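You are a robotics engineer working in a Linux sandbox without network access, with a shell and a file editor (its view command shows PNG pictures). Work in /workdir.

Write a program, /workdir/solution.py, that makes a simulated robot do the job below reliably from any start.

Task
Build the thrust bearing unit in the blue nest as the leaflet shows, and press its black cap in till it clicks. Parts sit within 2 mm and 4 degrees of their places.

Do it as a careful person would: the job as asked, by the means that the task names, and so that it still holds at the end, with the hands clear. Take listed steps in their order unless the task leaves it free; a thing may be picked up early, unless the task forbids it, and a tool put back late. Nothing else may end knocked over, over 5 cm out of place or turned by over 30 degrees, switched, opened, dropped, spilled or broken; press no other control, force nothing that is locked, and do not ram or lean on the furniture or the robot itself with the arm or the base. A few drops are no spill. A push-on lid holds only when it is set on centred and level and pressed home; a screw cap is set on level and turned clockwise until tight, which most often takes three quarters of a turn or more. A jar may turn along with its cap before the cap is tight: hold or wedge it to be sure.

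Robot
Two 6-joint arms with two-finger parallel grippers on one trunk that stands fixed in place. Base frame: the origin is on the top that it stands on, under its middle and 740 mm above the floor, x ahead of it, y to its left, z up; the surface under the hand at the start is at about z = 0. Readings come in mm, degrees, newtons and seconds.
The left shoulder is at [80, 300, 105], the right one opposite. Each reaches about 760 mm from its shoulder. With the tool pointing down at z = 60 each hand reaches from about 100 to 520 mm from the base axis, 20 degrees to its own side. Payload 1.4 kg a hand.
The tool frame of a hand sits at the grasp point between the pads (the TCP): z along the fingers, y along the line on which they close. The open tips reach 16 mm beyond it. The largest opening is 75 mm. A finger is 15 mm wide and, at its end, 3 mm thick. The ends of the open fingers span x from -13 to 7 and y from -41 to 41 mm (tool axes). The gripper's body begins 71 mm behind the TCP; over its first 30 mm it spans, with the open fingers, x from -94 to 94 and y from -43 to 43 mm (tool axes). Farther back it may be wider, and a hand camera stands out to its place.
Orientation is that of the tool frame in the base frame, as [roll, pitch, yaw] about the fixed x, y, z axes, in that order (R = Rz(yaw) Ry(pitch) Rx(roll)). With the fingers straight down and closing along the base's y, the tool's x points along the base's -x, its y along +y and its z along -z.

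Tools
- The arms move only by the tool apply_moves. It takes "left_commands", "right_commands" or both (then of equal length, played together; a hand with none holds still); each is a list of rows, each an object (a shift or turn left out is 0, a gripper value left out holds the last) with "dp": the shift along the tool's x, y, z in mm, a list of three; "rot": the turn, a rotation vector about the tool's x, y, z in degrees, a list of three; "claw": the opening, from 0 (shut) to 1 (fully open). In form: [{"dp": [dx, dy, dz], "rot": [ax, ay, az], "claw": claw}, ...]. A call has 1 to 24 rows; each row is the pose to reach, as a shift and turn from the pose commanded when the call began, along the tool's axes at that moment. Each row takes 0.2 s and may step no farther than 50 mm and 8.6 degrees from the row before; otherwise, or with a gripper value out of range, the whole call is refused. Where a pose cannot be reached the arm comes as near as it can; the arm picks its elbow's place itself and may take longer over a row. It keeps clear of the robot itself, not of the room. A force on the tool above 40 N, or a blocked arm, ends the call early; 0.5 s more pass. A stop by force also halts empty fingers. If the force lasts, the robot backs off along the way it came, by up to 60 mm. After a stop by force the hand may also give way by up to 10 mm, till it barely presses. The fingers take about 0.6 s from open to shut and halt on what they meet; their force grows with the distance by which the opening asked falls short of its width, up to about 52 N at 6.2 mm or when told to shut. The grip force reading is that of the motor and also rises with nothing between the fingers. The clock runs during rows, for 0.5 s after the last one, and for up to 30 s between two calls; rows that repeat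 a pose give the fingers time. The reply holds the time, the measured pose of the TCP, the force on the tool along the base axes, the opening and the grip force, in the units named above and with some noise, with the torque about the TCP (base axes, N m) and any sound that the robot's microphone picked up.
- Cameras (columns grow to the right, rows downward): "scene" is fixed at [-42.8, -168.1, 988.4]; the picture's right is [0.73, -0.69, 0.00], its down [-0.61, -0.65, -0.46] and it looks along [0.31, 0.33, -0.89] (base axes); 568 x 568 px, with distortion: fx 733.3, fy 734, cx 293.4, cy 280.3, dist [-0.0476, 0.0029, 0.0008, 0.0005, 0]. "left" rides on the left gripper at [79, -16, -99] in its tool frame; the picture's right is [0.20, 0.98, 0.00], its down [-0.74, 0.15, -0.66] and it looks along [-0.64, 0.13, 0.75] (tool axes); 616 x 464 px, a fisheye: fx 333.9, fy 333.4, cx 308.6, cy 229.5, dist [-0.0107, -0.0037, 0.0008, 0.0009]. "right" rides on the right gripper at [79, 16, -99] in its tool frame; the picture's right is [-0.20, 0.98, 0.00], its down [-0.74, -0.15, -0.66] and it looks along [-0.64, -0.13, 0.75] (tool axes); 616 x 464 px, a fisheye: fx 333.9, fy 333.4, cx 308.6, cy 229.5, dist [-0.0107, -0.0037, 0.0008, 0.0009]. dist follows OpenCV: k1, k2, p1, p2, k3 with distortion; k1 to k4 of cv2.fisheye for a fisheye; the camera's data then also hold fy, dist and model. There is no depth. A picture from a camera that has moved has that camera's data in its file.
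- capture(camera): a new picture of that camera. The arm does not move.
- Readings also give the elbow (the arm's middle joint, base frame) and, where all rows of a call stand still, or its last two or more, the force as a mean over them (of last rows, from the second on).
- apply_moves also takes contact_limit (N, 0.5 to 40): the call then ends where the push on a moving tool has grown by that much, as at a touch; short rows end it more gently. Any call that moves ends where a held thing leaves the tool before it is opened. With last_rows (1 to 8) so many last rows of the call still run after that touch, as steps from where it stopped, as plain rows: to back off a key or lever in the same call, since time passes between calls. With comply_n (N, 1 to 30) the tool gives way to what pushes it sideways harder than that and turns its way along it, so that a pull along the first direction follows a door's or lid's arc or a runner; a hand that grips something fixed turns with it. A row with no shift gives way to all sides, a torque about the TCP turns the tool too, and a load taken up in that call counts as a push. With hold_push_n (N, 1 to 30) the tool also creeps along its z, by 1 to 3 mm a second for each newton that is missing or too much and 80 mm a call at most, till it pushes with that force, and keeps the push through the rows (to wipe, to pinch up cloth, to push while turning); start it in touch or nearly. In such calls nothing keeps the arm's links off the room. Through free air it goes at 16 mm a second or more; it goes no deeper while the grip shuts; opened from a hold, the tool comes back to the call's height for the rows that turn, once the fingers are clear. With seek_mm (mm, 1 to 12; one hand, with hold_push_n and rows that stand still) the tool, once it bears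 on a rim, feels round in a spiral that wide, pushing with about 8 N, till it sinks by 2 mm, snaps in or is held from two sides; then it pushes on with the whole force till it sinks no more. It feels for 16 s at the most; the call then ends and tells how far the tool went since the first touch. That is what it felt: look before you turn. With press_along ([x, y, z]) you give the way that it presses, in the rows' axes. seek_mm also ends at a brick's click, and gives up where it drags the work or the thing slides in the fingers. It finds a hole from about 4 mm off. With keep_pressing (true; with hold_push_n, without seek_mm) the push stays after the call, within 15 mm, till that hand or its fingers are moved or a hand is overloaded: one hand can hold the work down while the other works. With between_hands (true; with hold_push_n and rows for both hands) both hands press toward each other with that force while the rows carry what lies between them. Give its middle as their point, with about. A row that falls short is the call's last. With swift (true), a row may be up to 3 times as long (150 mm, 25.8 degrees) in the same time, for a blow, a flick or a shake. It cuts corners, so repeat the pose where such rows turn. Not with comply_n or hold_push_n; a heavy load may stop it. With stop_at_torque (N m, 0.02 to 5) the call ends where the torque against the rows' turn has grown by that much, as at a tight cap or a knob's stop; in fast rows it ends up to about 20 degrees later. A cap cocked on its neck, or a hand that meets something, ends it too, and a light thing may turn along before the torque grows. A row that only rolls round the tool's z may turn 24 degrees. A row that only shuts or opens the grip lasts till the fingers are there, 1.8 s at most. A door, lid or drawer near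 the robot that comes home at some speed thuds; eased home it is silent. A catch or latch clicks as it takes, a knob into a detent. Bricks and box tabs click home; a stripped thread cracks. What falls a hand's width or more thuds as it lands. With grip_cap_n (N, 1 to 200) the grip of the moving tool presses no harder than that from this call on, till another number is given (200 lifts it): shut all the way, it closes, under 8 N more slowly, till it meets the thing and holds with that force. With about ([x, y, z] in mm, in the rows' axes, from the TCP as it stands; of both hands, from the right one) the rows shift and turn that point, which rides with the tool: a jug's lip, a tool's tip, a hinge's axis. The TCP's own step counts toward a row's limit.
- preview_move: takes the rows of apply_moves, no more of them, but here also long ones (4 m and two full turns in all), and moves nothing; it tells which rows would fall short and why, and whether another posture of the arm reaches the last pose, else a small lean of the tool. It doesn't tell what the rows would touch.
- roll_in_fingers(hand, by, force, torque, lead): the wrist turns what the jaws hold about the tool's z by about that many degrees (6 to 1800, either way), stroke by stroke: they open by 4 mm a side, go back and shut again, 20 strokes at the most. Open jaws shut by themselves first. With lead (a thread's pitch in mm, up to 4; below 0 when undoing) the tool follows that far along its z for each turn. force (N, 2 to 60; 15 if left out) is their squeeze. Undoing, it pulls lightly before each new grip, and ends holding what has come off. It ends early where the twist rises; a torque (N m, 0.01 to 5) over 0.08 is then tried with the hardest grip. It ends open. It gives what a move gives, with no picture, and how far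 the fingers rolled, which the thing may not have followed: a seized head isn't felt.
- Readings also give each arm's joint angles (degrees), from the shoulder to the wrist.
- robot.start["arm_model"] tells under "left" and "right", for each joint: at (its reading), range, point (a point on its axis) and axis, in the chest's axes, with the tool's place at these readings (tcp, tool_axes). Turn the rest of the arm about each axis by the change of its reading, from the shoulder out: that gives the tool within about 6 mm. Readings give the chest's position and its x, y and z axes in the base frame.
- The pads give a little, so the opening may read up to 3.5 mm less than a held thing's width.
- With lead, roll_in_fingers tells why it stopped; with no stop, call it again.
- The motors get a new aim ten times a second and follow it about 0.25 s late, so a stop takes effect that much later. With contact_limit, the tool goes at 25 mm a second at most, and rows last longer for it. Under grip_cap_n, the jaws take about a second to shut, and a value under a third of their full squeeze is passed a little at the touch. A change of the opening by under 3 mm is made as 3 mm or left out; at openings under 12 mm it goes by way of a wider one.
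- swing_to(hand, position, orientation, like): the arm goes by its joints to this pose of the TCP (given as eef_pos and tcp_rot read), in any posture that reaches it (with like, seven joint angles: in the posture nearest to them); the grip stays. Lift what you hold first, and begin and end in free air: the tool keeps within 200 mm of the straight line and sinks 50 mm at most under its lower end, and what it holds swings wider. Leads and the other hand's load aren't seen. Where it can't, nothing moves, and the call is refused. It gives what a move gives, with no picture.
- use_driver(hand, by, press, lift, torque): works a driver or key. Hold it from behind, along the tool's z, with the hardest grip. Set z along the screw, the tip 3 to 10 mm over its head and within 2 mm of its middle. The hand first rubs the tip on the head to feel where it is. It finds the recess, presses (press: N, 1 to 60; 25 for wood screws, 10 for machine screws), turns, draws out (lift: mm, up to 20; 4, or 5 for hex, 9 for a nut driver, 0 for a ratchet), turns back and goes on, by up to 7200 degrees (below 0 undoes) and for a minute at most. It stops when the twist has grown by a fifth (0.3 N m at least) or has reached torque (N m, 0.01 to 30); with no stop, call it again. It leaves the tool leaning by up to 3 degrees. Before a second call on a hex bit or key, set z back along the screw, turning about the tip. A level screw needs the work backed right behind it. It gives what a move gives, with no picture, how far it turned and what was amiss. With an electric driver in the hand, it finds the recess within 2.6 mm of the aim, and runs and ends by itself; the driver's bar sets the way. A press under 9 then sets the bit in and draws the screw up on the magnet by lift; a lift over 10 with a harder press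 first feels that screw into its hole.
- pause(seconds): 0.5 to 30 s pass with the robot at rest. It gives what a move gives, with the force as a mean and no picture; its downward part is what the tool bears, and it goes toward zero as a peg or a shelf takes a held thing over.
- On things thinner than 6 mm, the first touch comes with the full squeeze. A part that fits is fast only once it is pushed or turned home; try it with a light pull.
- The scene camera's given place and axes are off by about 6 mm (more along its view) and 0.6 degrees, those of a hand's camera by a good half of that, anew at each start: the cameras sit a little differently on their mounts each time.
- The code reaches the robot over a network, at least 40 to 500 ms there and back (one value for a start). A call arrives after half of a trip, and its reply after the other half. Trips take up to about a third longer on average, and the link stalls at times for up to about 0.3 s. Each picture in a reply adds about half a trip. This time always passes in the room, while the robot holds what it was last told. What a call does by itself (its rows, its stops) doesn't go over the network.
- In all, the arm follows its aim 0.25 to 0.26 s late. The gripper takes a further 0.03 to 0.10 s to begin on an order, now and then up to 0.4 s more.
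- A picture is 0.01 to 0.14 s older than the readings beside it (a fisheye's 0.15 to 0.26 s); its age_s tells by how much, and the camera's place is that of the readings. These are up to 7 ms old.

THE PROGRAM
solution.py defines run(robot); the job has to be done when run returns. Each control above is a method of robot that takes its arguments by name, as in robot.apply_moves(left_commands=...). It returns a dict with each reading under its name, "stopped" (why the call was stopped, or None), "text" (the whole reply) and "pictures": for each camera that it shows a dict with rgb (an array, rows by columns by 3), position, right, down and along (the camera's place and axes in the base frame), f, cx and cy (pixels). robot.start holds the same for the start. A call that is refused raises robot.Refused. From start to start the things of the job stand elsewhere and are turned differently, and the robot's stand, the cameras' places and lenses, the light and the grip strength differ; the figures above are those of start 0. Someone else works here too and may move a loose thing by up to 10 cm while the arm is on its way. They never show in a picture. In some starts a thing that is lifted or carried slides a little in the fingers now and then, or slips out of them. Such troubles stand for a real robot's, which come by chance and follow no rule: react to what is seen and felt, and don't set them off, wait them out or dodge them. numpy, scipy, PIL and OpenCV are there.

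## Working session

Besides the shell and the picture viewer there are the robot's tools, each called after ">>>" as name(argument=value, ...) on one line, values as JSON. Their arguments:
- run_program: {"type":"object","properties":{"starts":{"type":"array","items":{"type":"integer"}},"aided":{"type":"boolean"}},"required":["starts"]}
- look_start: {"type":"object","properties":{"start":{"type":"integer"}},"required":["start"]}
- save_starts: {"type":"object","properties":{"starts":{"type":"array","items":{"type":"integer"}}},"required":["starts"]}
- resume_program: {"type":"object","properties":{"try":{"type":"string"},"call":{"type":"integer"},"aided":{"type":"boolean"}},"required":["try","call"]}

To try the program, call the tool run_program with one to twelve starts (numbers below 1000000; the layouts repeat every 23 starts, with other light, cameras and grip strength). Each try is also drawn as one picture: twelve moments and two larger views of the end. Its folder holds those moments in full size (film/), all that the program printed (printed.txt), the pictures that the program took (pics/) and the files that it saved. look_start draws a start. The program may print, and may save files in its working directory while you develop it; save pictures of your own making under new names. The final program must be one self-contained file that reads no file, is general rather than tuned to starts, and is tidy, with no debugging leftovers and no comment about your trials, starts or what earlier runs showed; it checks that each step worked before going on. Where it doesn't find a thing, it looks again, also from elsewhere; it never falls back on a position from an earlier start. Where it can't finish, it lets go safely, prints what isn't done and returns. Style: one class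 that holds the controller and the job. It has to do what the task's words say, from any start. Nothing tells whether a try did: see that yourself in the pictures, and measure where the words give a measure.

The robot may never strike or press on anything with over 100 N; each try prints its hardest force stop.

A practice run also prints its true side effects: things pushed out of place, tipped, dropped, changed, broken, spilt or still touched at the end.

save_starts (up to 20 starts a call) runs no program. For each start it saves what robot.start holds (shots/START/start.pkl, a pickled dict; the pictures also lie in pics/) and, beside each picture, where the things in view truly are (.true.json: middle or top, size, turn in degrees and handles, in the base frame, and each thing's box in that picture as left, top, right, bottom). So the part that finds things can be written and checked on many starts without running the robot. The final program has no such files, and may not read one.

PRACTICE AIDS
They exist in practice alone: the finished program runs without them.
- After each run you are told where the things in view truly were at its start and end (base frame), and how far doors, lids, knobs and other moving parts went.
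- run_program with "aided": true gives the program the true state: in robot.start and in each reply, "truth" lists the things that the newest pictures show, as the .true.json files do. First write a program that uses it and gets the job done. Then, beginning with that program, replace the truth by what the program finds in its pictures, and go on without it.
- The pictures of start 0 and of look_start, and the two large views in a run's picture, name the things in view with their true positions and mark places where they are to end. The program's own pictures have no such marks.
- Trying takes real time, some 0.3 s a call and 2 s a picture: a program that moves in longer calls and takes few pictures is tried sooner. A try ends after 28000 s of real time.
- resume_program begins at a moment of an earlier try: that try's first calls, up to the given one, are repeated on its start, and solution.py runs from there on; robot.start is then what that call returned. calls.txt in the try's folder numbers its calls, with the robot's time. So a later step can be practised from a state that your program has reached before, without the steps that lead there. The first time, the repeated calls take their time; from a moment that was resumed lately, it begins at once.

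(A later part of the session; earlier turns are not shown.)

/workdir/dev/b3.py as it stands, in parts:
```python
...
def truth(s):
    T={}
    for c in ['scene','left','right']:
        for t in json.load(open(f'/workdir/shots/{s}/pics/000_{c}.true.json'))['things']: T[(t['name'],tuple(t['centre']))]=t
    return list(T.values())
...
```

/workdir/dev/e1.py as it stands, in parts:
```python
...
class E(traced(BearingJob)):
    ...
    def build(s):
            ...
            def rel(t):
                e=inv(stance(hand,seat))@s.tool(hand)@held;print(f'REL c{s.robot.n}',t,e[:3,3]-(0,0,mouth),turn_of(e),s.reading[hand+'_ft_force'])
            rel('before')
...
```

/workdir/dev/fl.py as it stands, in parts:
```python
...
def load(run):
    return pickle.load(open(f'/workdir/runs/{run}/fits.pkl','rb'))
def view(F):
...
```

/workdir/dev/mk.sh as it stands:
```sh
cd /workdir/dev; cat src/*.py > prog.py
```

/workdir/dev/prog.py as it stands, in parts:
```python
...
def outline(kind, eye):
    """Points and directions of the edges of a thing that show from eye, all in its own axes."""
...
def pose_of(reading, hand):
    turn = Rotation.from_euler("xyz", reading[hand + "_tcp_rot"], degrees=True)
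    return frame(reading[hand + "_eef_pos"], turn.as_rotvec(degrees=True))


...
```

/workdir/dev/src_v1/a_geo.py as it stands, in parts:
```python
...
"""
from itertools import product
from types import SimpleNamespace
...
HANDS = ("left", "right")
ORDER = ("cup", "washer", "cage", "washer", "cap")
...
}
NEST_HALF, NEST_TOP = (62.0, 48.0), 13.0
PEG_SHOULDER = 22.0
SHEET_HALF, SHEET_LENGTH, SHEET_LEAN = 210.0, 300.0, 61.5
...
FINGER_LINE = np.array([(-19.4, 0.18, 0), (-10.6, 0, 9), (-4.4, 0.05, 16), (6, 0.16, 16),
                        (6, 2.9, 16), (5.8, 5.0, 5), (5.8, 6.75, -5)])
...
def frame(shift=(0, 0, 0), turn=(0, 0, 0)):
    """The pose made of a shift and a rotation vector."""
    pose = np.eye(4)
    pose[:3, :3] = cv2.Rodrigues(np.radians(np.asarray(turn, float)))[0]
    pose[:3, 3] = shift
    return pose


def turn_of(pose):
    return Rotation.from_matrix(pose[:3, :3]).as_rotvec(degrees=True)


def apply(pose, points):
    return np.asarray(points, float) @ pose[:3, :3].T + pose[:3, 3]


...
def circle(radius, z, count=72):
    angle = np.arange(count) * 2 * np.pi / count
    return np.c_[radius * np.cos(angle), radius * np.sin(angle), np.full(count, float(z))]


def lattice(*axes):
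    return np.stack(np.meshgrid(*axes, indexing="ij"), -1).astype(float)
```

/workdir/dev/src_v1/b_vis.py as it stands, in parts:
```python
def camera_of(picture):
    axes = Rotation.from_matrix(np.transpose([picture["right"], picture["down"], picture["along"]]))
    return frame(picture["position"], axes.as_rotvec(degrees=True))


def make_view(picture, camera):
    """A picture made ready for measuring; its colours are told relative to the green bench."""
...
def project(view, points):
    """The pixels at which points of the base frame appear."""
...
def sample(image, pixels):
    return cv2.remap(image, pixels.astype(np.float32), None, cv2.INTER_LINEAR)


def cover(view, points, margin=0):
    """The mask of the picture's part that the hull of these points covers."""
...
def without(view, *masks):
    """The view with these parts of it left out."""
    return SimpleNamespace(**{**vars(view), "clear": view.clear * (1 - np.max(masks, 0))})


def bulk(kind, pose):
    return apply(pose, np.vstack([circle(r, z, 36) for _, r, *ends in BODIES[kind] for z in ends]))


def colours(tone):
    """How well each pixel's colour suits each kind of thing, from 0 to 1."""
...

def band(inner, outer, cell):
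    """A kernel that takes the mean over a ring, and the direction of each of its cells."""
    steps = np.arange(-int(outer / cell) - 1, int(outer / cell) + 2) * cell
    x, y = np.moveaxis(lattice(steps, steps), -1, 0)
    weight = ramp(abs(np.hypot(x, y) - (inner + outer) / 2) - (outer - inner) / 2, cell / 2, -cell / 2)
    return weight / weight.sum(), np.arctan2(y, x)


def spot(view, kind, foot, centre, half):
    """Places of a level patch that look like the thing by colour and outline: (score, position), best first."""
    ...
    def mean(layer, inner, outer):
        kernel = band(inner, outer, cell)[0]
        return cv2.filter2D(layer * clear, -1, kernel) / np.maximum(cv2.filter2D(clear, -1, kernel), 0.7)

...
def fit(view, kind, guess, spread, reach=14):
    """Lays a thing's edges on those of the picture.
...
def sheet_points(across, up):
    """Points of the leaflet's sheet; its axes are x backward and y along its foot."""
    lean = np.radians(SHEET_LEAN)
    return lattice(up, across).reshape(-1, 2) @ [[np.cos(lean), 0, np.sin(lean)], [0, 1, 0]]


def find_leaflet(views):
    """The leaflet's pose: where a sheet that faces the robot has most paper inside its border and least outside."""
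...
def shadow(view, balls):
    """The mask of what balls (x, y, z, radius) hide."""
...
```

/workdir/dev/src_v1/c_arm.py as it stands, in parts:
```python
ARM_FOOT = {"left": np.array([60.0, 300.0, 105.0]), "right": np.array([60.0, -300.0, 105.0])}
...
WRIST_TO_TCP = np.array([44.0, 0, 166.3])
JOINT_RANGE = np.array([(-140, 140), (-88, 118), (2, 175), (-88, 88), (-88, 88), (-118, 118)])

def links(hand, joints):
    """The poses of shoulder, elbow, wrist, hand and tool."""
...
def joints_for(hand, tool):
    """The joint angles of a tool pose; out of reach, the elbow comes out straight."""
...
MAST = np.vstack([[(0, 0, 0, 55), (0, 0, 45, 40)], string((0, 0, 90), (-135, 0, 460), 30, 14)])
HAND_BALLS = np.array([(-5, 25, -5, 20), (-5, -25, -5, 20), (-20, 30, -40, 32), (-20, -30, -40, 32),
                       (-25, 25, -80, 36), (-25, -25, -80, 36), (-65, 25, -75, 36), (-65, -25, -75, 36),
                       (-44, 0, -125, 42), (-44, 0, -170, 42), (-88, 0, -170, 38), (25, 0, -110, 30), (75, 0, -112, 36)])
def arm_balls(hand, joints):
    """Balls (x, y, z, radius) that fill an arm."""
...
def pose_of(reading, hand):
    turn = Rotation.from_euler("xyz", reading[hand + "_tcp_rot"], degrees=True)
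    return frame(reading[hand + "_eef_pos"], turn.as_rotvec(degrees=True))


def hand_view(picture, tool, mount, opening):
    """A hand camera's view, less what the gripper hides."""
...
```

```bash
cd /workdir/dev; python3 - <<'E'
s=open('src/b_vis.py').read()
s=s.replace('''def band(inner''','''def tones_at(view, points):
    """The colours of those of the points that show."""
    pixels = project(view, points)[None]
    return sample(view.tone, pixels)[sample(view.clear, pixels) > 0.9]


def looks_like(view, kind, pose):
    """Whether the upper face of a part lying in this pose has that part's colour."""
    tones = tones_at(view, apply(pose, circle(20.5, FACE_HEIGHT[kind])))
    if len(tones) < 12:
        return False
    light, warm, pale = np.median(tones, 0)
    if pale < 0.07:
        return kind == "cup" and warm > 0.4
    return warm > -0.25 and kind == ("cage" if warm > 0.22 else "washer" if light > -0.5 else "cap")


def band(inner''')
open('src/b_vis.py','w').write(s)
s=open('src/a_geo.py').read()
s=s.replace('''NEST_HALF, NEST_TOP''','''FACE_HEIGHT = {"cup": 8.0, "washer": 4.5, "cage": 5.0, "cap": 18.7}
NEST_HALF, NEST_TOP''')
open('src/a_geo.py','w').write(s)
s=open('src/c_arm.py').read()
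s=s.replace("(2, 175)","(22, 175)")
open('src/c_arm.py','w').write(s)
E
cat > src/d_job.py <<'E'
WIDE = 75.0
JOINT_LAG = np.array([0.5, 1.3, 1.0, 1.2, 1.1, 0.8])  # how far friction holds each joint behind its command
JOINT_SAG = np.array([0, 0.25, 0.15, 0, 0, 0])
ARM_STIFFNESS = 1400.0  # N mm a degree, of shoulder and elbow
PAD = np.array([2.5, 0, 13.5])  # the point between the fingertips that grips, in the tool's axes
RINGS = ("washer", "cage")
SEATS = (6.0, 14.0, 18.5, 24.5, 18.5)  # height of each part's foot in the unit
RIM = 33.0
MOUTH = {"cup": 13.0, "washer": 33.0, "cage": 32.0, "cap": 29.0}  # height of a part's foot as it enters
GRIP_HEIGHT = {"cup": 18.0, "washer": 2.2, "cage": 3.0, "cap": 25.0}
GRIP_WIDTH = {"cup": 60.0, "washer": 50.0, "cage": 49.0, "cap": 32.0}
HOVER, CARRY = 60.0, 50.0


def bearing(hand, pose):
    x, y, _ = pose[:3, 3] - ARM_FOOT[hand]
    return np.degrees(np.arctan2(y, x))


def reach_of(hand, pose):
    return norm((pose[:3, 3] - ARM_FOOT[hand])[:2])


def stance(hand, pose, twist=0):
    """A round thing's pose, turned about its axis so that x points away from the arm."""
    x, y, _ = pose[:3, :3].T @ ((pose[:3, 3] - ARM_FOOT[hand]) * (1, 1, 0))
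    return pose @ frame(turn=(0, 0, np.degrees(np.arctan2(y, x)) + twist))


def tilt_of(pose):
    return np.degrees(np.arccos(min(pose[2, 2], 1)))


def lean_of(tool):
    return -np.degrees(np.arcsin(tool[2, 0]))


def grasp(kind, lean):
    """The tool's pose in a part's axes, the fingertips leaning away from the arm."""
    return frame((0, 0, GRIP_HEIGHT[kind]), (0, 180 - lean, 0)) @ frame(-PAD)


def entries(kind):
    """A part's possible poses as it enters the unit: a dipped edge goes in first, and starts a little inside."""
    return [frame((0.1 * dip, 0, MOUTH[kind]), (0, -dip, 0)) for dip in ((12, -12) if kind in RINGS else (2,))]


def raised(pose, height):
    return frame((0, 0, height)) @ pose


def tip_height(tool):
    return apply(tool, FINGER_LINE)[:, 2].min()


def swung(hand, pose, angle):
    return frame(ARM_FOOT[hand], (0, 0, angle)) @ frame(-ARM_FOOT[hand]) @ pose


def blend(start, goal, share):
    return frame(share * (goal - start)[:3, 3]) @ start @ frame(turn=share * turn_of(inv(start) @ goal))


def shares(start, goal, step, turn_step):
    """Divides a move into even steps."""
    count = int(max(norm((goal - start)[:3, 3]) / step, norm(turn_of(inv(start) @ goal)) / turn_step)) + 1
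    return np.arange(1, count + 1) / count


def way(hand, start, goal, step, bow=0):
    """Poses that swing round the arm's foot to the goal, bowed to one side by that share of the distance."""
    swing = bearing(hand, goal) - bearing(hand, start)
    aside = bow * np.cross((0, 0, 1), (goal - start)[:3, 3])
    return [frame(aside * np.sin(np.pi * share)) @ swung(hand, blend(start, swung(hand, goal, -swing), share), swing * share)
            for share in shares(start, goal, step, 5)]


class BearingJob:
    """Drives the two arms and builds the unit."""

    def __init__(self, robot):
        self.robot = robot
        self.reading = robot.start
        self.arms = {hand: SimpleNamespace(
            command=self.tool(hand), opening=WIDE, lag=np.tile(JOINT_LAG, (3, 1)), stick=np.tile(JOINT_LAG, (3, 1)),
            given_mount=inv(self.tool(hand)) @ camera_of(robot.start["pictures"][hand]), mount=None, finger_pictures=[],
            home=frame(ARM_FOOT[hand], (0, 0, self.joints(hand)[0])) @ frame((170, 0, 20), (0, 178, 0)),
            nest=None) for hand in HANDS}
        self.scene_shift = np.eye(4)
        self.leaflet = self.bench = self.load = self.last_hand = None
        self.first_views, self.hints, self.ruled_out = [], [], []
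        self.done, self.clicked = 0, False

    # Moving

    def tool(self, hand):
        return pose_of(self.reading, hand)

    def joints(self, hand):
        return joints_for(hand, self.tool(hand))

    def width(self, hand):
        return self.reading[hand + "_grip_width"]

    def send(self, hand, joint_rows):
        """Plays rows of joint angles."""
        arm, poses = self.arms[hand], [self.arms[hand].command]
        for joints in joint_rows:
            start, goal = poses[-1], links(hand, joints - JOINT_SAG)[-1]
            poses += [blend(start, goal, share) for share in shares(start, goal, 49, 8.4)]
        for first in range(1, len(poses), 24):
            moves = inv(arm.command) @ poses[first:first + 24]
            rows = [{"dp": move[:3, 3].tolist(), "rot": turn_of(move).tolist(), "claw": arm.opening / WIDE}
                    for move in moves]
            self.reading = self.robot.apply_moves(**{hand + "_commands": rows})
            arm.command = arm.command @ moves[-1]
            self.clicked |= any(line.startswith("heard") and ("snap" in line or "click" in line)
                                for line in self.reading["text"].splitlines())
            stop = self.reading["stopped"]
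            if stop or first + 24 < len(poses) and norm(self.miss(hand, arm.command)) > 45:
                self.relax(hand)
                raise RuntimeError(stop or f"the {hand} hand was held up on its way")

    def relax(self, hand):
        """Sets the command afresh to where the arm is."""
        command = self.arms[hand].command = links(hand, self.joints(hand) - JOINT_SAG)[-1]
        self.reading = self.robot.swing_to(
            hand=hand, position=command[:3, 3].tolist(),
            orientation=Rotation.from_matrix(command[:3, :3]).as_euler("xyz", degrees=True).tolist())

    def glide(self, hand, goal, step, bow=0):
        """Moves to a pose, leading each joint by as much as its friction holds it back."""
        arm, start = self.arms[hand], self.tool(hand)
        path = np.array([joints_for(hand, pose) for pose in [start] + way(hand, start, goal, step, bow)])
        steps = np.diff(path, axis=0)
        ways = (np.sign(steps) * (abs(steps) * len(steps) > 0.15)).astype(int)
        rows = list(path[1:] + ways * arm.lag[ways, range(6)])
        self.send(hand, rows + [rows[-1]] * 3 + [path[-1]])
        short = (path[-1] - self.joints(hand)) * ways[-1]
        arm.lag[ways[-1], range(6)] += 0.5 * short.clip(-0.4, 0.4) * (abs(steps[-1]) > 0.3)

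    def travel(self, hand, goal):
        """Goes to a pose in free air by the way that leaves most room."""
        start = self.tool(hand)
        self.glide(hand, goal, 30, min((0, 0.1, -0.1, 0.2, -0.2, 0.35, -0.35), key=lambda bow: 20 * abs(bow) + np.mean(
            [min(self.strain(hand, pose), 500) for pose in way(hand, start, goal, 30, bow)])))
        self.relax(hand)
        if norm(self.miss(hand, goal)) > 25:
            raise RuntimeError(f"the {hand} hand fell short of where it was sent")

    def levers(self, hand):
        """How the fingertips move for one degree of each joint."""
        joints, tip = self.joints(hand), apply(self.tool(hand), PAD)
        return np.array([apply(links(hand, joints + step)[-1], PAD) - tip for step in np.eye(6)])

    def miss(self, hand, goal):
        return apply(goal, PAD) - apply(self.tool(hand), PAD)

    def settle(self, hand, goal, near, near_height):
        """Brings the fingertips to where they are in a pose, by short nudges of shoulder and wrist."""
        stick, used = self.arms[hand].stick.copy(), [1, 3, 4]
        for _ in range(8):
            miss, levers = self.miss(hand, goal), self.levers(hand)[used]
            if norm(miss) > 14:
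                raise RuntimeError(f"the {hand} hand is held off its place")
            if norm(miss[:2]) < near and abs(miss[2]) < near_height:
                self.arms[hand].stick = stick
                return
            wanted = np.linalg.solve(levers.T, miss)
            if abs(wanted[0] * levers[0, 2]) < 0.9 * near_height:
                wanted = np.r_[0, np.linalg.solve(levers[1:, :2].T, miss[:2])]
            ways = (np.sign(wanted) * (abs(wanted) * norm(levers, axis=1) > 0.6 * near)).astype(int)
            push, aim = self.joints(hand), self.joints(hand)
            push[used] += ways * (stick[ways, used] + abs(wanted) / 0.75)
            aim[used] += wanted
            self.send(hand, [push, push, push, aim])
            stick[ways, used] += 0.7 * ((aim - self.joints(hand))[used] * ways).clip(-0.2, 0.2)

    def sink(self, hand, depth):
        """Lowers the hand by the shoulder alone, so that it rests lightly on what it meets."""
        lag, joints = self.arms[hand].lag[1, 1], self.joints(hand)
        leads = np.linspace(0.7 * lag, lag + depth / abs(self.levers(hand)[1, 2]), 10)
        self.send(hand, [joints + (0, lead, 0, 0, 0, 0) for lead in [*leads, leads[-1], leads[-1]]])

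    def push(self, hand, force):
        """Presses straight down with about this force, then lets up."""
        joints = self.joints(hand)
        lead = np.degrees(-self.levers(hand)[:, 2]) * force / ARM_STIFFNESS * (0, 1, 1, 0, 0, 0)
        self.send(hand, [joints + lead * min(k / 8, 1) for k in range(1, 12)])
        self.send(hand, [self.joints(hand) + lead * share for share in (0.6, 0.3, 0, 0)])

    def jaws(self, hand, opening):
        self.arms[hand].opening = min(opening, WIDE)
        self.send(hand, [self.joints(hand)] * 5)

    def rise(self, hand):
        """Lets go, and lifts the open hand above everything on the bench."""
        if self.is_holding(hand):
            self.jaws(hand, self.width(hand) + 8)
        if self.tool(hand)[2, 3] < 75:
            self.glide(hand, raised(self.tool(hand), 88 - self.tool(hand)[2, 3]), 8)
        if self.arms[hand].opening < WIDE:
            self.jaws(hand, WIDE)

    def is_holding(self, hand):
        return self.arms[hand].opening == 0 and self.width(hand) > 15

    def park(self, but=None):
        for hand, arm in self.arms.items():
            if hand != but and norm(self.miss(hand, arm.home)) > 25:
                self.rise(hand)
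                self.travel(hand, arm.home)

    # Planning

    def strain(self, hand, tool):
        """The cost of a pose: it grows near the joints' ends, the leaflet and the mast, and is endless beyond."""
        joints = joints_for(hand, tool)
        spare = min((joints - JOINT_RANGE[:, 0]).min(), (JOINT_RANGE[:, 1] - joints).min())
        if spare < 2:
            return np.inf
        balls, sheet_gap = arm_balls(hand, joints), np.inf
        mast_gap = (norm(balls[:, None, :3] - MAST[:, :3], axis=-1) - balls[:, 3:] - MAST[:, 3]).min()
        if self.leaflet is not None:
            (x, y, z), lean = apply(inv(self.leaflet), balls[:, :3]).T, np.radians(SHEET_LEAN)
            sides = [z * np.cos(lean) - x * np.sin(lean), abs(y) - SHEET_HALF, z - SHEET_LENGTH * np.sin(lean), -x]
            sheet_gap = (np.max(sides, 0) - balls[:, 3]).min()
        if min(sheet_gap, mast_gap) < -15 or (apply(tool, HAND_BALLS[4:, :3])[:, 2] < HAND_BALLS[4:, 3] + 5).any():
            return np.inf
        return 4 * max(9 - spare, 0) + 2 * max(25 - sheet_gap, 0) + 2 * max(20 - mast_gap, 0)

    def is_reached(self, hand, tool):
        """Whether the robot can come down to a pose, also some mm off, without meeting itself."""
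        route = way(hand, self.tool(hand), raised(tool, HOVER), 60)
        poses = [route[len(route) // 2], route[-1], *[frame(shift) @ tool for shift in circle(10, -4, 6)]]
        rows = [{"dp": move[:3, 3].tolist(), "rot": turn_of(move).tolist()}
                for move in inv(self.arms[hand].command) @ poses]
        return "fall short" not in self.robot.preview_move(**{hand + "_commands": rows})["text"]

    def easiest(self, plans, purpose):
        """The cheapest of these plans whose pose the robot can take."""
        for plan in plans:
            plan.cost += self.strain(plan.hand, plan.tool) + self.strain(plan.hand, raised(plan.tool, HOVER)) / 2
        for plan in sorted(plans, key=lambda plan: plan.cost)[:60]:
            if plan.cost < np.inf and self.is_reached(plan.hand, plan.tool):
                return plan
        raise RuntimeError(f"there is no room to {purpose}")

    def entry_plans(self, hand, kind, held):
        """The ways in which a part can go into the unit as it is held."""
        nest = self.arms[hand].nest
        tools = [] if nest is None else [(stance(hand, nest) @ entry @ inv(held), entry) for entry in entries(kind)]
        return [SimpleNamespace(hand=hand, tool=tool, entry=entry, cost=abs(lean_of(tool) - 8))
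                for tool, entry in tools if -14 < lean_of(tool) < 36]

    def grasp_plan(self, kind, part, hands, view=None):
        """The easiest grasp of a part: one that can go on to the nest, with the fingers over bare bench."""
        plans = []
        tips = lattice([-8, 0, 8], [-24, -17, -10, 10, 17, 24], [16]).reshape(-1, 3)
        tips[:, 1] += np.sign(tips[:, 1]) * (GRIP_WIDTH[kind] / 2 - 4)
        for hand, lean in product(hands, range(-24, 53, 4)):
            onward = min([plan.cost + self.strain(hand, plan.tool)
                          for plan in self.entry_plans(hand, kind, inv(grasp(kind, lean)))] + [150])
            for twist in range(-90, 91, 15):
                tool = stance(hand, part, twist) @ grasp(kind, lean)
                cost = onward + 0.3 * abs(lean) + 0.2 * abs(twist) + 0.02 * reach_of(hand, part)
                cost += 300 * max(abs(tool[2, 1]) - 0.06, 0)
                if view:
                    tones = tones_at(view, apply(tool, tips) * (1, 1, 0) + (0, 0, part[2, 3] + 5))
                    cost += 120 * (1 - colours(tones)["bench"]).sum() / len(tips)
                plans.append(SimpleNamespace(hand=hand, tool=tool, lean=lean, twist=twist, cost=cost))
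        return self.easiest(plans, f"take the {kind}")

    # Looking

    def look(self, hand):
        """A view from a hand's camera; pictures of the open fingers tell how the camera sits."""
        arm = self.arms[hand]
        picture = self.robot.capture(camera=hand)["pictures"][hand]
        if arm.opening == WIDE and len(arm.finger_pictures) < 4:
            arm.finger_pictures.append(picture["rgb"])
            blurred = make_view({**picture, "rgb": np.mean(arm.finger_pictures, 0)}, arm.given_mount)
            arm.mount = inv(fit(blurred, "fingers", np.eye(4), (4, 3, 4, 0.4, 0.4, 0.4), 24)[0]) @ arm.given_mount
        return hand_view(picture, self.tool(hand), arm.mount, self.width(hand))

    def overview(self):
        """The scene camera's view, less what the robot hides."""
        picture = self.robot.capture(camera="scene")["pictures"]["scene"]
        view = make_view(picture, self.scene_shift @ camera_of(picture))
        return without(view, shadow(view, np.vstack([MAST] + [arm_balls(hand, self.joints(hand)) for hand in HANDS])))

    def look_around(self):
        """Views of the bench: first with the hands drawn back, then with each swung to other places."""
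        self.park()
        self.bench = self.overview()
        yield [self.bench, *map(self.look, HANDS)]
        for angles, (hand, inward) in product(((35, 70), (-30, -60)), zip(HANDS, (-1, 1))):
            for angle in angles:
                pose = swung(hand, frame((30, 0, 30)) @ self.arms[hand].home, inward * angle)
                if self.strain(hand, pose) < 20 and (inv(self.leaflet) @ pose)[0, 3] < -50:
                    self.park(but=hand)
                    self.travel(hand, pose)
                    yield [self.overview(), self.look(hand)]

    def sightings(self, view, kind):
        """Where a view shows such a thing on the bench; the leaflet's drawings and rings in the unit don't count."""
        sheet = apply(self.leaflet, sheet_points(np.linspace(-SHEET_HALF, SHEET_HALF, 5), [20, 150, SHEET_LENGTH]))
        found = spot(without(view, cover(view, sheet)), kind, PEG_SHOULDER / 2 * (kind in RINGS), (380, 0), (330, 600))
        barred = self.ruled_out + [arm.nest[:3, 3] for arm in self.arms.values() if kind in RINGS and arm.nest is not None]
        return [(score, place) for score, place in found if all(norm((place - other)[:2]) > 35 for other in barred)]

    def search(self, kind):
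        """The likeliest place of a thing; looks on from elsewhere while no sighting is plain."""
        found = [(0.6 * score, place) for view in self.first_views for score, place in self.sightings(view, kind)]
        for views in self.look_around():
            found += [sighting for view in views for sighting in self.sightings(view, kind)]
            if any(score > 0.68 for score, _ in found):
                break
        if not found:
            self.ruled_out = []
            raise RuntimeError(f"no {kind} is to be seen")
        return max(found, key=lambda sighting: sighting[0])[1]

    def measure(self, view, kind, guesses, spread, reach, least=0.42):
        pose, support = max((fit(view, kind, guess, spread, reach) for guess in guesses),
                            key=lambda result: result[1], default=(None, 0))
        if support < least:
            raise RuntimeError(f"the {kind} is not where it was expected")
        return pose

    def locate(self, hand, view, kind, place):
        """The pose of the loose part that lies nearest to a place, level or tipped; None if there is none."""
        level = np.eye(4) if self.arms[hand].nest is None else frame(turn=turn_of(self.arms[hand].nest))
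        places = [found for foot in {0, PEG_SHOULDER} for _, found in spot(view, kind, foot, place, (30, 30))[:4]]
        tips = [(0, 0, 0), *circle(20, 0, 6), *circle(45, 0, 12 * (kind == "cap"))]
        poses = []
        for found in places:
            fits = [fit(view, kind, frame(found) @ level, (8, 8, 10, 1.5, 1.5, 0.01))]
            for tip in tips:
                pose, support = fit(view, kind, frame(found) @ level @ frame((0, 0, FACE_HEIGHT[kind]), tip)
                                    @ frame((0, 0, -FACE_HEIGHT[kind])), (8, 8, 10, 10, 10, 0.01), 20)
                fits.append((pose, support - 0.08))
            pose, support = max(fits, key=lambda result: result[1])
            if support > 0.48 and -10 < pose[2, 3] < 42 and looks_like(view, kind, pose):
                poses.append((round(norm(pose[:2, 3] - place[:2]) / 40) - support, pose))
        return min(poses, key=lambda result: result[0], default=(0, None))[1]

    def measure_nest(self, hand, view):
        """Measures the nest, or the cup in it once that is there; gives the axis to build on."""
        arm, to_cup = self.arms[hand], frame((0, 0, SEATS[0]))
        plate = without(view, cover(view, bulk("cup", arm.nest @ to_cup), 8)) if self.done else view
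        arm.nest = self.measure(plate, "nest", [arm.nest], (3, 3, 2, 0.7, 0.7, 0.7), 12, 0.3)
        if not self.done:
            return stance(hand, arm.nest)
        return stance(hand, fit(view, "cup", arm.nest @ to_cup, (0.3, 0.3, 0.1, 0.05, 0.05, 0.01), 5)[0] @ inv(to_cup))

    def hover(self, hand, nest):
        """Brings an empty hand above the nest, and looks."""
        self.park(but=hand)
        plan = self.easiest([SimpleNamespace(hand=hand, tool=stance(hand, raised(nest, NEST_TOP)) @ grasp("cup", lean),
                                             cost=abs(lean - 4)) for lean in range(-8, 33, 4)], "get at the nest")
        self.travel(hand, raised(plan.tool, HOVER))
        return self.look(hand)

    def shows(self, view, axis, layer):
        """Whether that part of the order lies on top in the unit, in its seat."""
        kind, seat = ORDER[layer], axis @ frame((0, 0, SEATS[layer]))
        mouth = without(view, 1 - cover(view, apply(axis, circle(25, RIM + 4 * (kind == "cap"))), -3))
        pose, support = fit(mouth if kind in RINGS else view, kind, seat, (0.4, 0.4, 1, 1, 1, 0.01), 8)
        error = inv(seat) @ pose
        return (support > 0.45 and norm(error[:2, 3]) < 2 and abs(error[2, 3] + 0.5) < 2 and tilt_of(error) < 4
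                and looks_like(mouth, kind, pose))

    # The steps

    def find_nest(self):
        """Finds the nest, measures it with each hand that reaches it, and lines the scene camera up with it."""
        place = self.search("nest")
        self.ruled_out.append(place)
        for hand in sorted(HANDS, key=lambda hand: -reach_of(hand, frame(place))):
            try:
                view = self.hover(hand, frame(place))
            except RuntimeError:
                continue
            guesses = [frame(found, (0, 0, yaw)) for _, found in spot(view, "nest", 0, place, (30, 30))[:1]
                       for yaw in range(0, 180, 15)]
            self.arms[hand].nest = self.measure(view, "nest", guesses, (8, 8, 10, 3, 3, 8), 20, 0.5)
        measured = [arm.nest[:3, 3] for arm in self.arms.values() if arm.nest is not None]
        if not measured:
            raise RuntimeError("the nest is out of reach")
        middle = np.mean(measured, 0) * (1, 1, 0)
        for _, seen in spot(self.bench, "nest", 0, middle, (30, 30))[:1]:
            self.scene_shift = frame((middle - seen).clip(-40, 40))
        self.leaflet = self.scene_shift @ self.leaflet
        self.ruled_out = []
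        return True

    def pick(self, kind):
        """Finds a part, grips it and lifts it."""
        place = self.hints.pop() if self.hints else self.search(kind)
        self.ruled_out.append(place)
        plan = self.grasp_plan(kind, frame((*place[:2], PEG_SHOULDER * (kind in RINGS))), HANDS)
        hand = plan.hand
        self.park(but=hand)
        self.travel(hand, raised(plan.tool, HOVER))
        view = self.look(hand)
        if kind in RINGS and self.arms[hand].nest is not None:
            pass
        part = self.locate(hand, view, kind, place)
        if part is None:
            raise RuntimeError(f"no {kind} lies where one seemed to be")
        self.ruled_out.pop()
        on_peg = kind in RINGS and abs(part[2, 3] - PEG_SHOULDER) < 6
        plan = self.grasp_plan(kind, part, [hand], None if on_peg else without(view, cover(view, bulk(kind, part), 3)))
        hold = grasp(kind, plan.lean)
        hold = raised(hold, max(-tip_height(hold) - on_peg, 0))
        self.arms[hand].opening = min(GRIP_WIDTH[kind] + 18, WIDE)

        def aim():
            return stance(hand, part, plan.twist) @ hold

        self.travel(hand, raised(aim(), max(55 - tip_height(aim()), 35)))
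        for height in (22, 0):
            part = self.measure(self.look(hand), kind, [part], (3, 3, 3, 1, 1, 0.01), 16)
            self.glide(hand, raised(aim(), height + 1.5), 8)
        for _ in range(3):
            part = self.measure(self.look(hand), kind, [part], (1.5, 1.5, 1.5, 1, 1, 0.01), 10)
            if abs(self.miss(hand, aim())[2]) < (0.7 if kind in RINGS else 1.5) and norm(self.miss(hand, aim())) < 2:
                break
            self.settle(hand, aim(), 1.0, 0.6)
        self.jaws(hand, 0)
        self.last_hand = hand
        if abs(self.width(hand) + 1.5 - GRIP_WIDTH[kind]) > 4:
            self.rise(hand)
            raise RuntimeError(f"the fingers missed the {kind}")
        self.load = SimpleNamespace(kind=kind, held=inv(hold))
        self.ruled_out = []
        self.glide(hand, raised(self.tool(hand), 10), 3)
        self.glide(hand, raised(aim(), max(CARRY - part[2, 3], 25)), 15)
        self.look_at_load(hand)
        return hand

    def look_at_load(self, hand):
        """Measures how the part sits in the fingers; gives the view of all else."""
        view, tool, load = self.look(hand), self.tool(hand), self.load
        try:
            part = self.measure(view, load.kind, [tool @ load.held], (2, 0.3, 2, 1, 4, 0.01), 14, 0.55)
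        except RuntimeError:
            guesses = [tool @ frame(PAD + slide, (0, turn, 0)) @ frame(-PAD) @ load.held
                       for turn in range(-30, 31, 15) for slide in [(0, 0, 0), (5, 0, 0), (-5, 0, 0), (0, 0, 5)]]
            part = self.measure(view, load.kind, guesses, (2, 0.3, 2, 1, 4, 0.01), 14, 0.35)
        load.held = inv(tool) @ part
        return without(view, cover(view, bulk(load.kind, part), 3))

    def insert(self, hand):
        """Carries the part to the nest, lines it up by the camera and lowers it in."""
        load = self.load
        gap = 8 if load.kind in RINGS else 5
        entry = None
        for step in range(10):
            if entry is None or abs(lean_of(aim) - lean_of(plan.tool)) > 7:
                plan = self.easiest(self.entry_plans(hand, load.kind, load.held), f"put the {load.kind} in as it is held")
                entry = plan.entry
                self.travel(hand, raised(plan.tool, CARRY - MOUTH[load.kind]))
            axis = self.measure_nest(hand, self.look_at_load(hand))
            joints = joints_for(hand, axis @ entry @ inv(load.held))
            aim = links(hand, joints - (0, np.degrees(gap / reach_of(hand, axis)), 0, 0, 0, 0))[-1]
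            miss = self.miss(hand, aim)
            if norm(miss) > 7 or tilt_of(inv(aim) @ self.tool(hand)) > 4:
                self.glide(hand, aim, 5)
            elif norm(miss[:2]) > 0.6 + 0.08 * step or abs(miss[2]) > 2.5:
                self.settle(hand, aim, 0.45, 1.8)
            else:
                break
        self.note("before", axis, hand)
        self.sink(hand, gap + 3 + (0 if load.kind in RINGS else MOUTH[load.kind] - SEATS[self.done]))
        self.note("down", axis, hand)
        self.rise(hand)

    def note(self, *a):
        pass

    def set_down(self, hand):
        """Sets the part down on bare bench, where it can be gripped afresh."""
        nests = {other: arm.nest for other, arm in self.arms.items() if arm.nest is not None}
        taker = min(nests, key=lambda other: reach_of(other, nests[other]))
        patch, plans = np.vstack([circle(radius, 0, radius // 2) for radius in (10, 25, 40, 55, 70)]), []
        for place in lattice(range(140, 561, 35), range(-420, 421, 35), [0]).reshape(-1, 3):
            part = frame(place)
            tool = stance(hand, part) @ inv(self.load.held)
            points = patch + place
            if apply(tool, HAND_BALLS[-1, :3])[2] < 80:
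                points = np.vstack([points, patch + apply(tool, HAND_BALLS[-1, :3]) * (1, 1, 0)])
            bare = colours(tones_at(self.bench, points))["bench"].sum() / len(points)
            cost = (600 * (1 - bare) + 0.05 * norm(self.miss(hand, tool)) + 0.15 * abs(reach_of(taker, part) - 310)
                    + min(self.strain(taker, stance(taker, part) @ grasp(self.load.kind, 4)), 100))
            plans.append(SimpleNamespace(hand=hand, tool=tool, cost=cost))
        tool = self.easiest(plans, f"set the {self.load.kind} down").tool
        if (self.tool(hand) @ self.load.held)[2, 3] < CARRY - 8:
            self.glide(hand, raised(self.tool(hand), CARRY - (self.tool(hand) @ self.load.held)[2, 3]), 8)
        self.travel(hand, raised(tool, CARRY))
        self.glide(hand, raised(tool, 8), 8)
        self.sink(hand, 16)
        self.hints.append(apply(tool, PAD))
        self.rise(hand)

    def free_hands(self):
        """Leaves both hands empty, open and above the things."""
        for hand in HANDS:
            if self.is_holding(hand):
                self.set_down(hand)
            elif self.arms[hand].opening == 0 and self.done < len(ORDER):
                self.hints.append(apply(self.tool(hand), PAD))
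            self.rise(hand)

    def coax(self, hand, axis, twist):
        """Closes the fingertips just above the cup's rim, which pushes in a ring that has caught on it."""
        poses = {lean: grasp("washer", lean) for lean in range(-8, 33, 4)}
        goal = self.easiest([SimpleNamespace(hand=hand, cost=abs(lean), tool=stance(hand, axis, twist)
                                             @ raised(pose, RIM + 1.2 - tip_height(pose)))
                             for lean, pose in poses.items()], "centre the ring").tool
        self.travel(hand, raised(goal, 25))
        self.glide(hand, goal, 8)
        self.settle(hand, goal, 1.0, 0.6)
        self.jaws(hand, 48)
        self.jaws(hand, WIDE)
        self.rise(hand)

    def is_in(self, hand):
        """Looks whether the part that is due lies in its seat; helps a ring in that has caught on the rim."""
        kind = ORDER[self.done]
        for twist in (0, 60, -60, None):
            view = self.hover(hand, self.arms[hand].nest)
            axis = self.measure_nest(hand, view)
            if self.shows(view, axis, self.done):
                return True
            stray = self.locate(hand, view, kind, axis[:3, 3])
            offset = np.inf if stray is None else norm((inv(axis) @ stray)[:2, 3])
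            if 7 * (kind in RINGS) < offset < 55:
                self.hints.append(stray[:3, 3])
                return False
            if kind not in RINGS or self.shows(view, axis, self.done - 1):
                return False
            if twist is not None:
                self.coax(hand, axis, twist)
        raise RuntimeError(f"the {kind} lies askew in the cup")

    def add_part(self):
        """Checks on the last try at the part that is due, and makes another if that left it out."""
        if self.last_hand:
            hands = [hand for hand in (self.last_hand, *HANDS) if self.arms[hand].nest is not None]
            seated = self.is_in(hands[0])
            self.last_hand = None
            if seated:
                self.done, self.hints = self.done + 1, []
                return True
        self.insert(self.pick(ORDER[self.done]))
        return False

    def press_cap(self):
        """Presses on the cap's knob with the shut fingertips, harder each time, till it clicks."""
        nests = {hand: arm.nest for hand, arm in self.arms.items() if arm.nest is not None}
        hand = min(nests, key=lambda hand: reach_of(hand, nests[hand]))
        axis = self.measure_nest(hand, self.hover(hand, nests[hand]))
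        if not self.clicked:
            goal = self.easiest([SimpleNamespace(hand=hand, cost=abs(lean - 8), tool=axis @ frame(
                (0, 0, 60), (0, 180 - lean, 0)) @ frame((-4, 0, -16))) for lean in range(0, 33, 4)], "press the cap").tool
            self.jaws(hand, 0)
            self.glide(hand, goal, 8)
            self.settle(hand, goal, 1, 2)
            self.sink(hand, 11)
            for force in range(15, 46, 5):
                self.push(hand, force)
                if self.clicked:
                    break
            self.rise(hand)
        view = self.hover(hand, nests[hand])
        if not self.shows(view, self.measure_nest(hand, view), len(ORDER) - 1):
            raise RuntimeError("the cap does not sit straight")
        if not self.clicked:
            raise RuntimeError("the cap has not clicked")
        return True

    def survey(self):
        """Draws the hands back and finds the leaflet."""
        self.first_views = self.first_views or [self.overview(), *map(self.look, HANDS)]
        for hand in HANDS:
            self.relax(hand)
        self.park()
        self.leaflet = find_leaflet([self.overview(), self.first_views[0]])
        return True

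    def withdraw(self):
        self.park()
        return True

    def persist(self, step, tries):
        """Repeats a step, each time with free hands, till it reports that it is done."""
        reason = "it would not go in"
        for _ in range(tries):
            try:
                self.free_hands()
                if step():
                    return
            except (RuntimeError, self.robot.Refused) as trouble:
                reason = trouble
                self.note(trouble)
        raise RuntimeError(reason)

    def build(self):
        try:
            self.persist(self.survey, 3)
            self.persist(self.find_nest, 4)
            for _ in ORDER:
                self.persist(self.add_part, 16)
            self.persist(self.press_cap, 3)
            print("The unit is built, and its cap has clicked in.")
        except RuntimeError as trouble:
            left = [f"putting in the {kind}" for kind in ORDER[self.done:]] + ["pressing the cap home"]
            print(f"Not done: {', '.join(left)} ({trouble}).")
        try:
            self.persist(self.withdraw, 3)
        except RuntimeError as trouble:
            print(f"Not done: drawing the hands back ({trouble}).")


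def run(robot):
    BearingJob(robot).build()
E
sh mk.sh; python3 -c "import prog"
```

```text
(no output)
```

```bash
cd /workdir/dev; python3 - <<'E'
s=open('src/d_job.py').read()
def rep(a,b):
    global s
    assert s.count(a)==1,a
    s=s.replace(a,b)
rep('''        if kind in RINGS and self.arms[hand].nest is not None:
            pass
''','')
rep('''            try:
                view = self.hover(hand, frame(place))
            except RuntimeError:
                continue
            guesses = [frame(found, (0, 0, yaw)) for _, found in spot(view, "nest", 0, place, (30, 30))[:1]
                       for yaw in range(0, 180, 15)]
            self.arms[hand].nest = self.measure(view, "nest", guesses, (8, 8, 10, 3, 3, 8), 20, 0.5)
''','''            with suppress(RuntimeError):
                view = self.hover(hand, frame(place))
                guesses = [frame(found, (0, 0, yaw)) for _, found in spot(view, "nest", 0, place, (30, 30))[:1]
                           for yaw in range(0, 180, 15)]
                self.arms[hand].nest = self.measure(view, "nest", guesses, (8, 8, 10, 3, 3, 8), 20, 0.5)
''')
rep('raise RuntimeError("the nest is out of reach")','raise RuntimeError("neither hand could get at the nest")')
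rep('''        found = spot(without(view, cover(view, sheet)), kind, PEG_SHOULDER / 2 * (kind in RINGS), (380, 0), (330, 600))
''','''        found = [sighting for foot in {0, PEG_SHOULDER * (kind in RINGS)}
                 for sighting in spot(without(view, cover(view, sheet)), kind, foot, (380, 0), (330, 600))]
''')
rep('''elif self.arms[hand].opening == 0 and self.done < len(ORDER):''','''elif self.arms[hand].opening == 0:''')
rep('''        for place in lattice(range(140''','''        hold = inv(self.load.held)
        hold = frame(turn=(0, lean_of(hold) - np.clip(lean_of(hold), -16, 50), 0)) @ hold
        for place in lattice(range(140''')
rep("tool = stance(hand, part) @ inv(self.load.held)","tool = stance(hand, part) @ hold")
open('src/d_job.py','w').write(s)
s=open('src/a_geo.py').read()
rep("from itertools import product","from contextlib import suppress\nfrom itertools import product")
open('src/a_geo.py','w').write(s)
E
cat > dbg.py <<'E'
"""dev hooks: logs calls and fits, saves overlays"""
import prog,pickle,os,time,sys,traceback
from prog import *
np.set_printoptions(precision=1,suppress=True,linewidth=200)
FITS=[];N=[0];LOG=[];PICS={}
def log(*a): LOG.append(' '.join(str(x) for x in a))
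def say(*a): log(*a);print(*a)
def overlay(view,kind,pose,size=420,label=''):
    P,_=prog.outline(kind,(inv(pose)@view.camera)[:3,3]);uv=project(view,apply(pose,P))
    ok=sample(view.clear,uv[None])[0]>.99
    c=(uv.min(0)+uv.max(0))/2;r=max((uv.max(0)-uv.min(0)).max()/2+14,30);k=size/2/r
    im=cv2.warpAffine(view.lens['rgb'][...,::-1].astype(np.uint8),np.array([[k,0,size/2-k*c[0]],[0,k,size/2-k*c[1]]]),(size,size),flags=cv2.INTER_CUBIC)
    im=(255*(im/255.)**.7).astype(np.uint8)
    for q,o in zip(uv,ok):
        if o: cv2.circle(im,tuple((((q-c)*k+size/2)*8).astype(int)),6,(0,0,255),-1,cv2.LINE_AA,3)
    cv2.putText(im,label,(3,16),0,.55,(0,255,255),2)
    return im
def keep(view,**k):
    N[0]+=1;i=id(view.lens['rgb'])
    if i not in PICS: PICS[i]=(view.lens['rgb'],{**view.lens,'rgb':cv2.imencode('.png',view.lens['rgb'].astype(np.uint8))[1]})
    FITS.append(dict(n=N[0],lens=PICS[i][1],camera=view.camera,clear=np.packbits(view.clear>.5),**k));return N[0]
_fit=prog.fit;LAST=[]
def fit(view,kind,guess,spread,*a,**k):
    pose,s=_fit(view,kind,guess,spread,*a,**k);LAST.append((s,pose,guess));return pose,s
prog.fit=fit
def tone(view,kind,pose):
    if kind not in FACE_HEIGHT: return ''
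    t=tones_at(view,apply(pose,circle(20.5,FACE_HEIGHT[kind])))
    return 'tone '+' '.join('%.2f'%x for x in np.median(t,0)) if len(t) else 'tone none'
class Spy:
    def __init__(s,r): s.r=r;s.n=0;s.truth={};s.take(r.start)
    def take(s,o):
        for t in o.get('truth') or []: s.truth[t['name']]=t
    def __getattr__(s,k):
        f=getattr(s.r,k)
        if k in('start','Refused'): return f
        def g(**kw):
            s.n+=1
            try: o=f(**kw)
            except Exception as e: say('   !refused',s.n,k,str(e)[:200]);raise
            s.take(o)
            ex=[l for l in o.get('text','').split('\n') if not l.startswith(('left_','right_','chest','time_s','left joints allow','right joints allow','stops so far'))] if k not in('capture','preview_move') else []
            if o.get('stopped') or ex: log('   !call',s.n,k,o.get('stopped'),[e[:300] for e in ex])
            if k=='preview_move' and 'fall short' in o['text']: log('   preview',s.n,o['text'][:260].replace('\n',' | '))
            return o
        return g
def traced(cls):
    class T(cls):
        def glide(s,hand,goal,step,bow=0):
            r=super().glide(hand,goal,step,bow)
            log(f'  c{s.robot.n} glide',hand,goal[:3,3],'bow',bow,'miss',s.tool(hand)[:3,3]-goal[:3,3],'dq',s.joints(hand)-joints_for(hand,goal))
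        def settle(s,hand,goal,*a,**k):
            n=s.robot.n;r=super().settle(hand,goal,*a,**k)
            log(f'  c{s.robot.n} settle {s.robot.n-n} calls miss',apply(s.tool(hand),PAD)-apply(goal,PAD),'rot',turn_of(inv(goal)@s.tool(hand)))
        def jaws(s,hand,*a,**k):
            t=s.tool(hand);r=super().jaws(hand,*a,**k)
            log(f'  c{s.robot.n} jaws',a,s.reading[hand+'_grip_width'],s.reading[hand+'_grip_force'],'moved',(inv(t)@s.tool(hand))[:3,3])
        def sink(s,hand,d):
            def rel(t):
                if s.is_holding(hand) and s.axis is not None:
                    e=inv(s.axis)@s.tool(hand)@s.load.held;log(f'REL c{s.robot.n}',s.load.kind,t,e[:3,3]-(0,0,MOUTH[s.load.kind]),turn_of(e),s.reading[hand+'_ft_force'])
            rel('before');super().sink(hand,d);rel('down')
        def push(s,hand,f):
            super().push(hand,f);log(f'PUSH c{s.robot.n}',f,s.clicked,apply(inv(s.axis)@s.tool(hand),(6,0,16)))
        def measure_nest(s,hand,view):
            s.axis=super().measure_nest(hand,view);return s.axis
        axis=None
        def persist(s,step,*a,**k):
            def st():
                try: return step()
                except Exception as e: say(f'TROUBLE c{s.robot.n} done={s.done}',str(e)[:150]);raise
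            return super().persist(st,*a,**k)
        def free_hands(s):
            try: super().free_hands()
            except Exception as e: say(f'TROUBLE(free) c{s.robot.n}',str(e)[:150]);raise
        def set_down(s,hand):
            say(f'SETDOWN c{s.robot.n}',hand,s.load.kind);super().set_down(hand)
        def coax(s,*a):
            say(f'COAX c{s.robot.n}');super().coax(*a)
        def search(s,kind):
            p=super().search(kind);log(f'SEARCH c{s.robot.n}',kind,p);return p
        def sightings(s,view,kind):
            r=super().sightings(view,kind);log('    seen#',keep(view,what='seen',kind=kind,leaflet=s.leaflet),kind,view.lens['model'],[(round(float(a),2),*map(int,p)) for a,p in sorted(r,key=lambda x:-x[0])[:5]]);return r
        def easiest(s,plans,purpose):
            n=s.robot.n;p=super().easiest(plans,purpose)
            log(f'PLAN c{s.robot.n}',purpose,p.hand,p.tool[:3,3],'lean %.0f'%lean_of(p.tool),getattr(p,'lean',''),'twist',getattr(p,'twist',''),'cost %.0f strain %.0f'%(p.cost,s.strain(p.hand,p.tool)),'previews',s.robot.n-n);return p
        def look_at_load(s,hand):
            h=s.load.held;v=super().look_at_load(hand);e=inv(h)@s.load.held;log('  HELD',s.load.kind,e[:3,3],turn_of(e),'tip %.1f'%tip_height(inv(s.load.held)));return v
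        def measure(s,view,kind,guesses,spread,reach,*a):
            LAST.clear()
            try: return super().measure(view,kind,guesses,spread,reach,*a)
            finally:
                if LAST:
                    sup,pose,guess=max(LAST,key=lambda x:x[0]);d=inv(guess)@pose
                    log(f'    fit#{keep(view,what="fit",kind=kind,guess=guess,spread=spread,a=(reach,),pose=pose,s=sup)} c{s.robot.n} {kind} sup {sup:.2f} at',pose[:3,3],'tilt',np.degrees(pose[:2,2]),'d',d[:3,3],turn_of(d))
        def locate(s,hand,view,kind,place):
            LAST.clear();p=super().locate(hand,view,kind,place)
            sup,pose,_=([x for x in LAST if x[1] is p] or [max(LAST,key=lambda x:x[0],default=(0,frame(place),0))])[0]
            log(f'LOCATE#{keep(view,what="locate",kind=kind,place=place,pose=pose,s=sup,nest=s.arms[hand].nest)} c{s.robot.n}',kind,'NONE' if p is None else 'ok',f'sup {sup:.2f} at',pose[:3,3],'tilt',np.degrees(pose[:2,2]),tone(view,kind,pose),'place',place);return p
        def shows(s,view,axis,layer):
            LAST.clear();r=super().shows(view,axis,layer);sup,pose,guess=LAST[-1];d=inv(guess)@pose
            log(f'SHOWS#{keep(view,what="shows",kind=ORDER[layer],axis=axis,layer=layer,pose=pose,s=sup)} c{s.robot.n}',layer,ORDER[layer],r,f'sup {sup:.2f}',d[:3,3],'tilt %.1f'%tilt_of(d),tone(view,ORDER[layer],pose));return r
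        def send(s,hand,*a,**k):
            super().send(hand,*a,**k)
            if norm(s.reading[hand+'_ft_force'])>11: log(f'  c{s.robot.n} FORCE',s.reading[hand+'_ft_force'],s.reading[hand+'_eef_pos'],s.reading[hand+'_tcp_rot'])
        def leaf(s,t):
            th=s.robot.truth.get('leaflet')
            if th:
                e=inv(frame(th['centre'][:2]+[0],(0,0,th['yaw']+90))@frame((-95,0,0)))@s.leaflet;log('LEAF',t,e[:2,3],'%.1f'%turn_of(e)[2],'shift',s.scene_shift[:2,3])
        def survey(s):
            r=super().survey();s.leaf('raw');return r
        def find_nest(s):
            r=super().find_nest();s.leaf('shifted');return r
    return T
def run(robot,wrap=lambda c:c):
    spy=Spy(robot);job=wrap(traced(BearingJob))(spy)
    try: job.build()
    except Exception: say(traceback.format_exc())
    finally:
        say('END calls',spy.n,'time',job.reading['time_s'],'done',job.done,'clicked',job.clicked)
        pickle.dump(FITS,open('fits.pkl','wb'));open('log.txt','w').write('\n'.join(LOG)+'\n')
E
sh mk.sh; python3 -c "import dbg"; df -h /workdir | tail -1; du -sh /workdir/runs/014_start0
```

```text
/dev/vda        252G  2.4G   79G   3% /
117M	/workdir/runs/014_start0
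```

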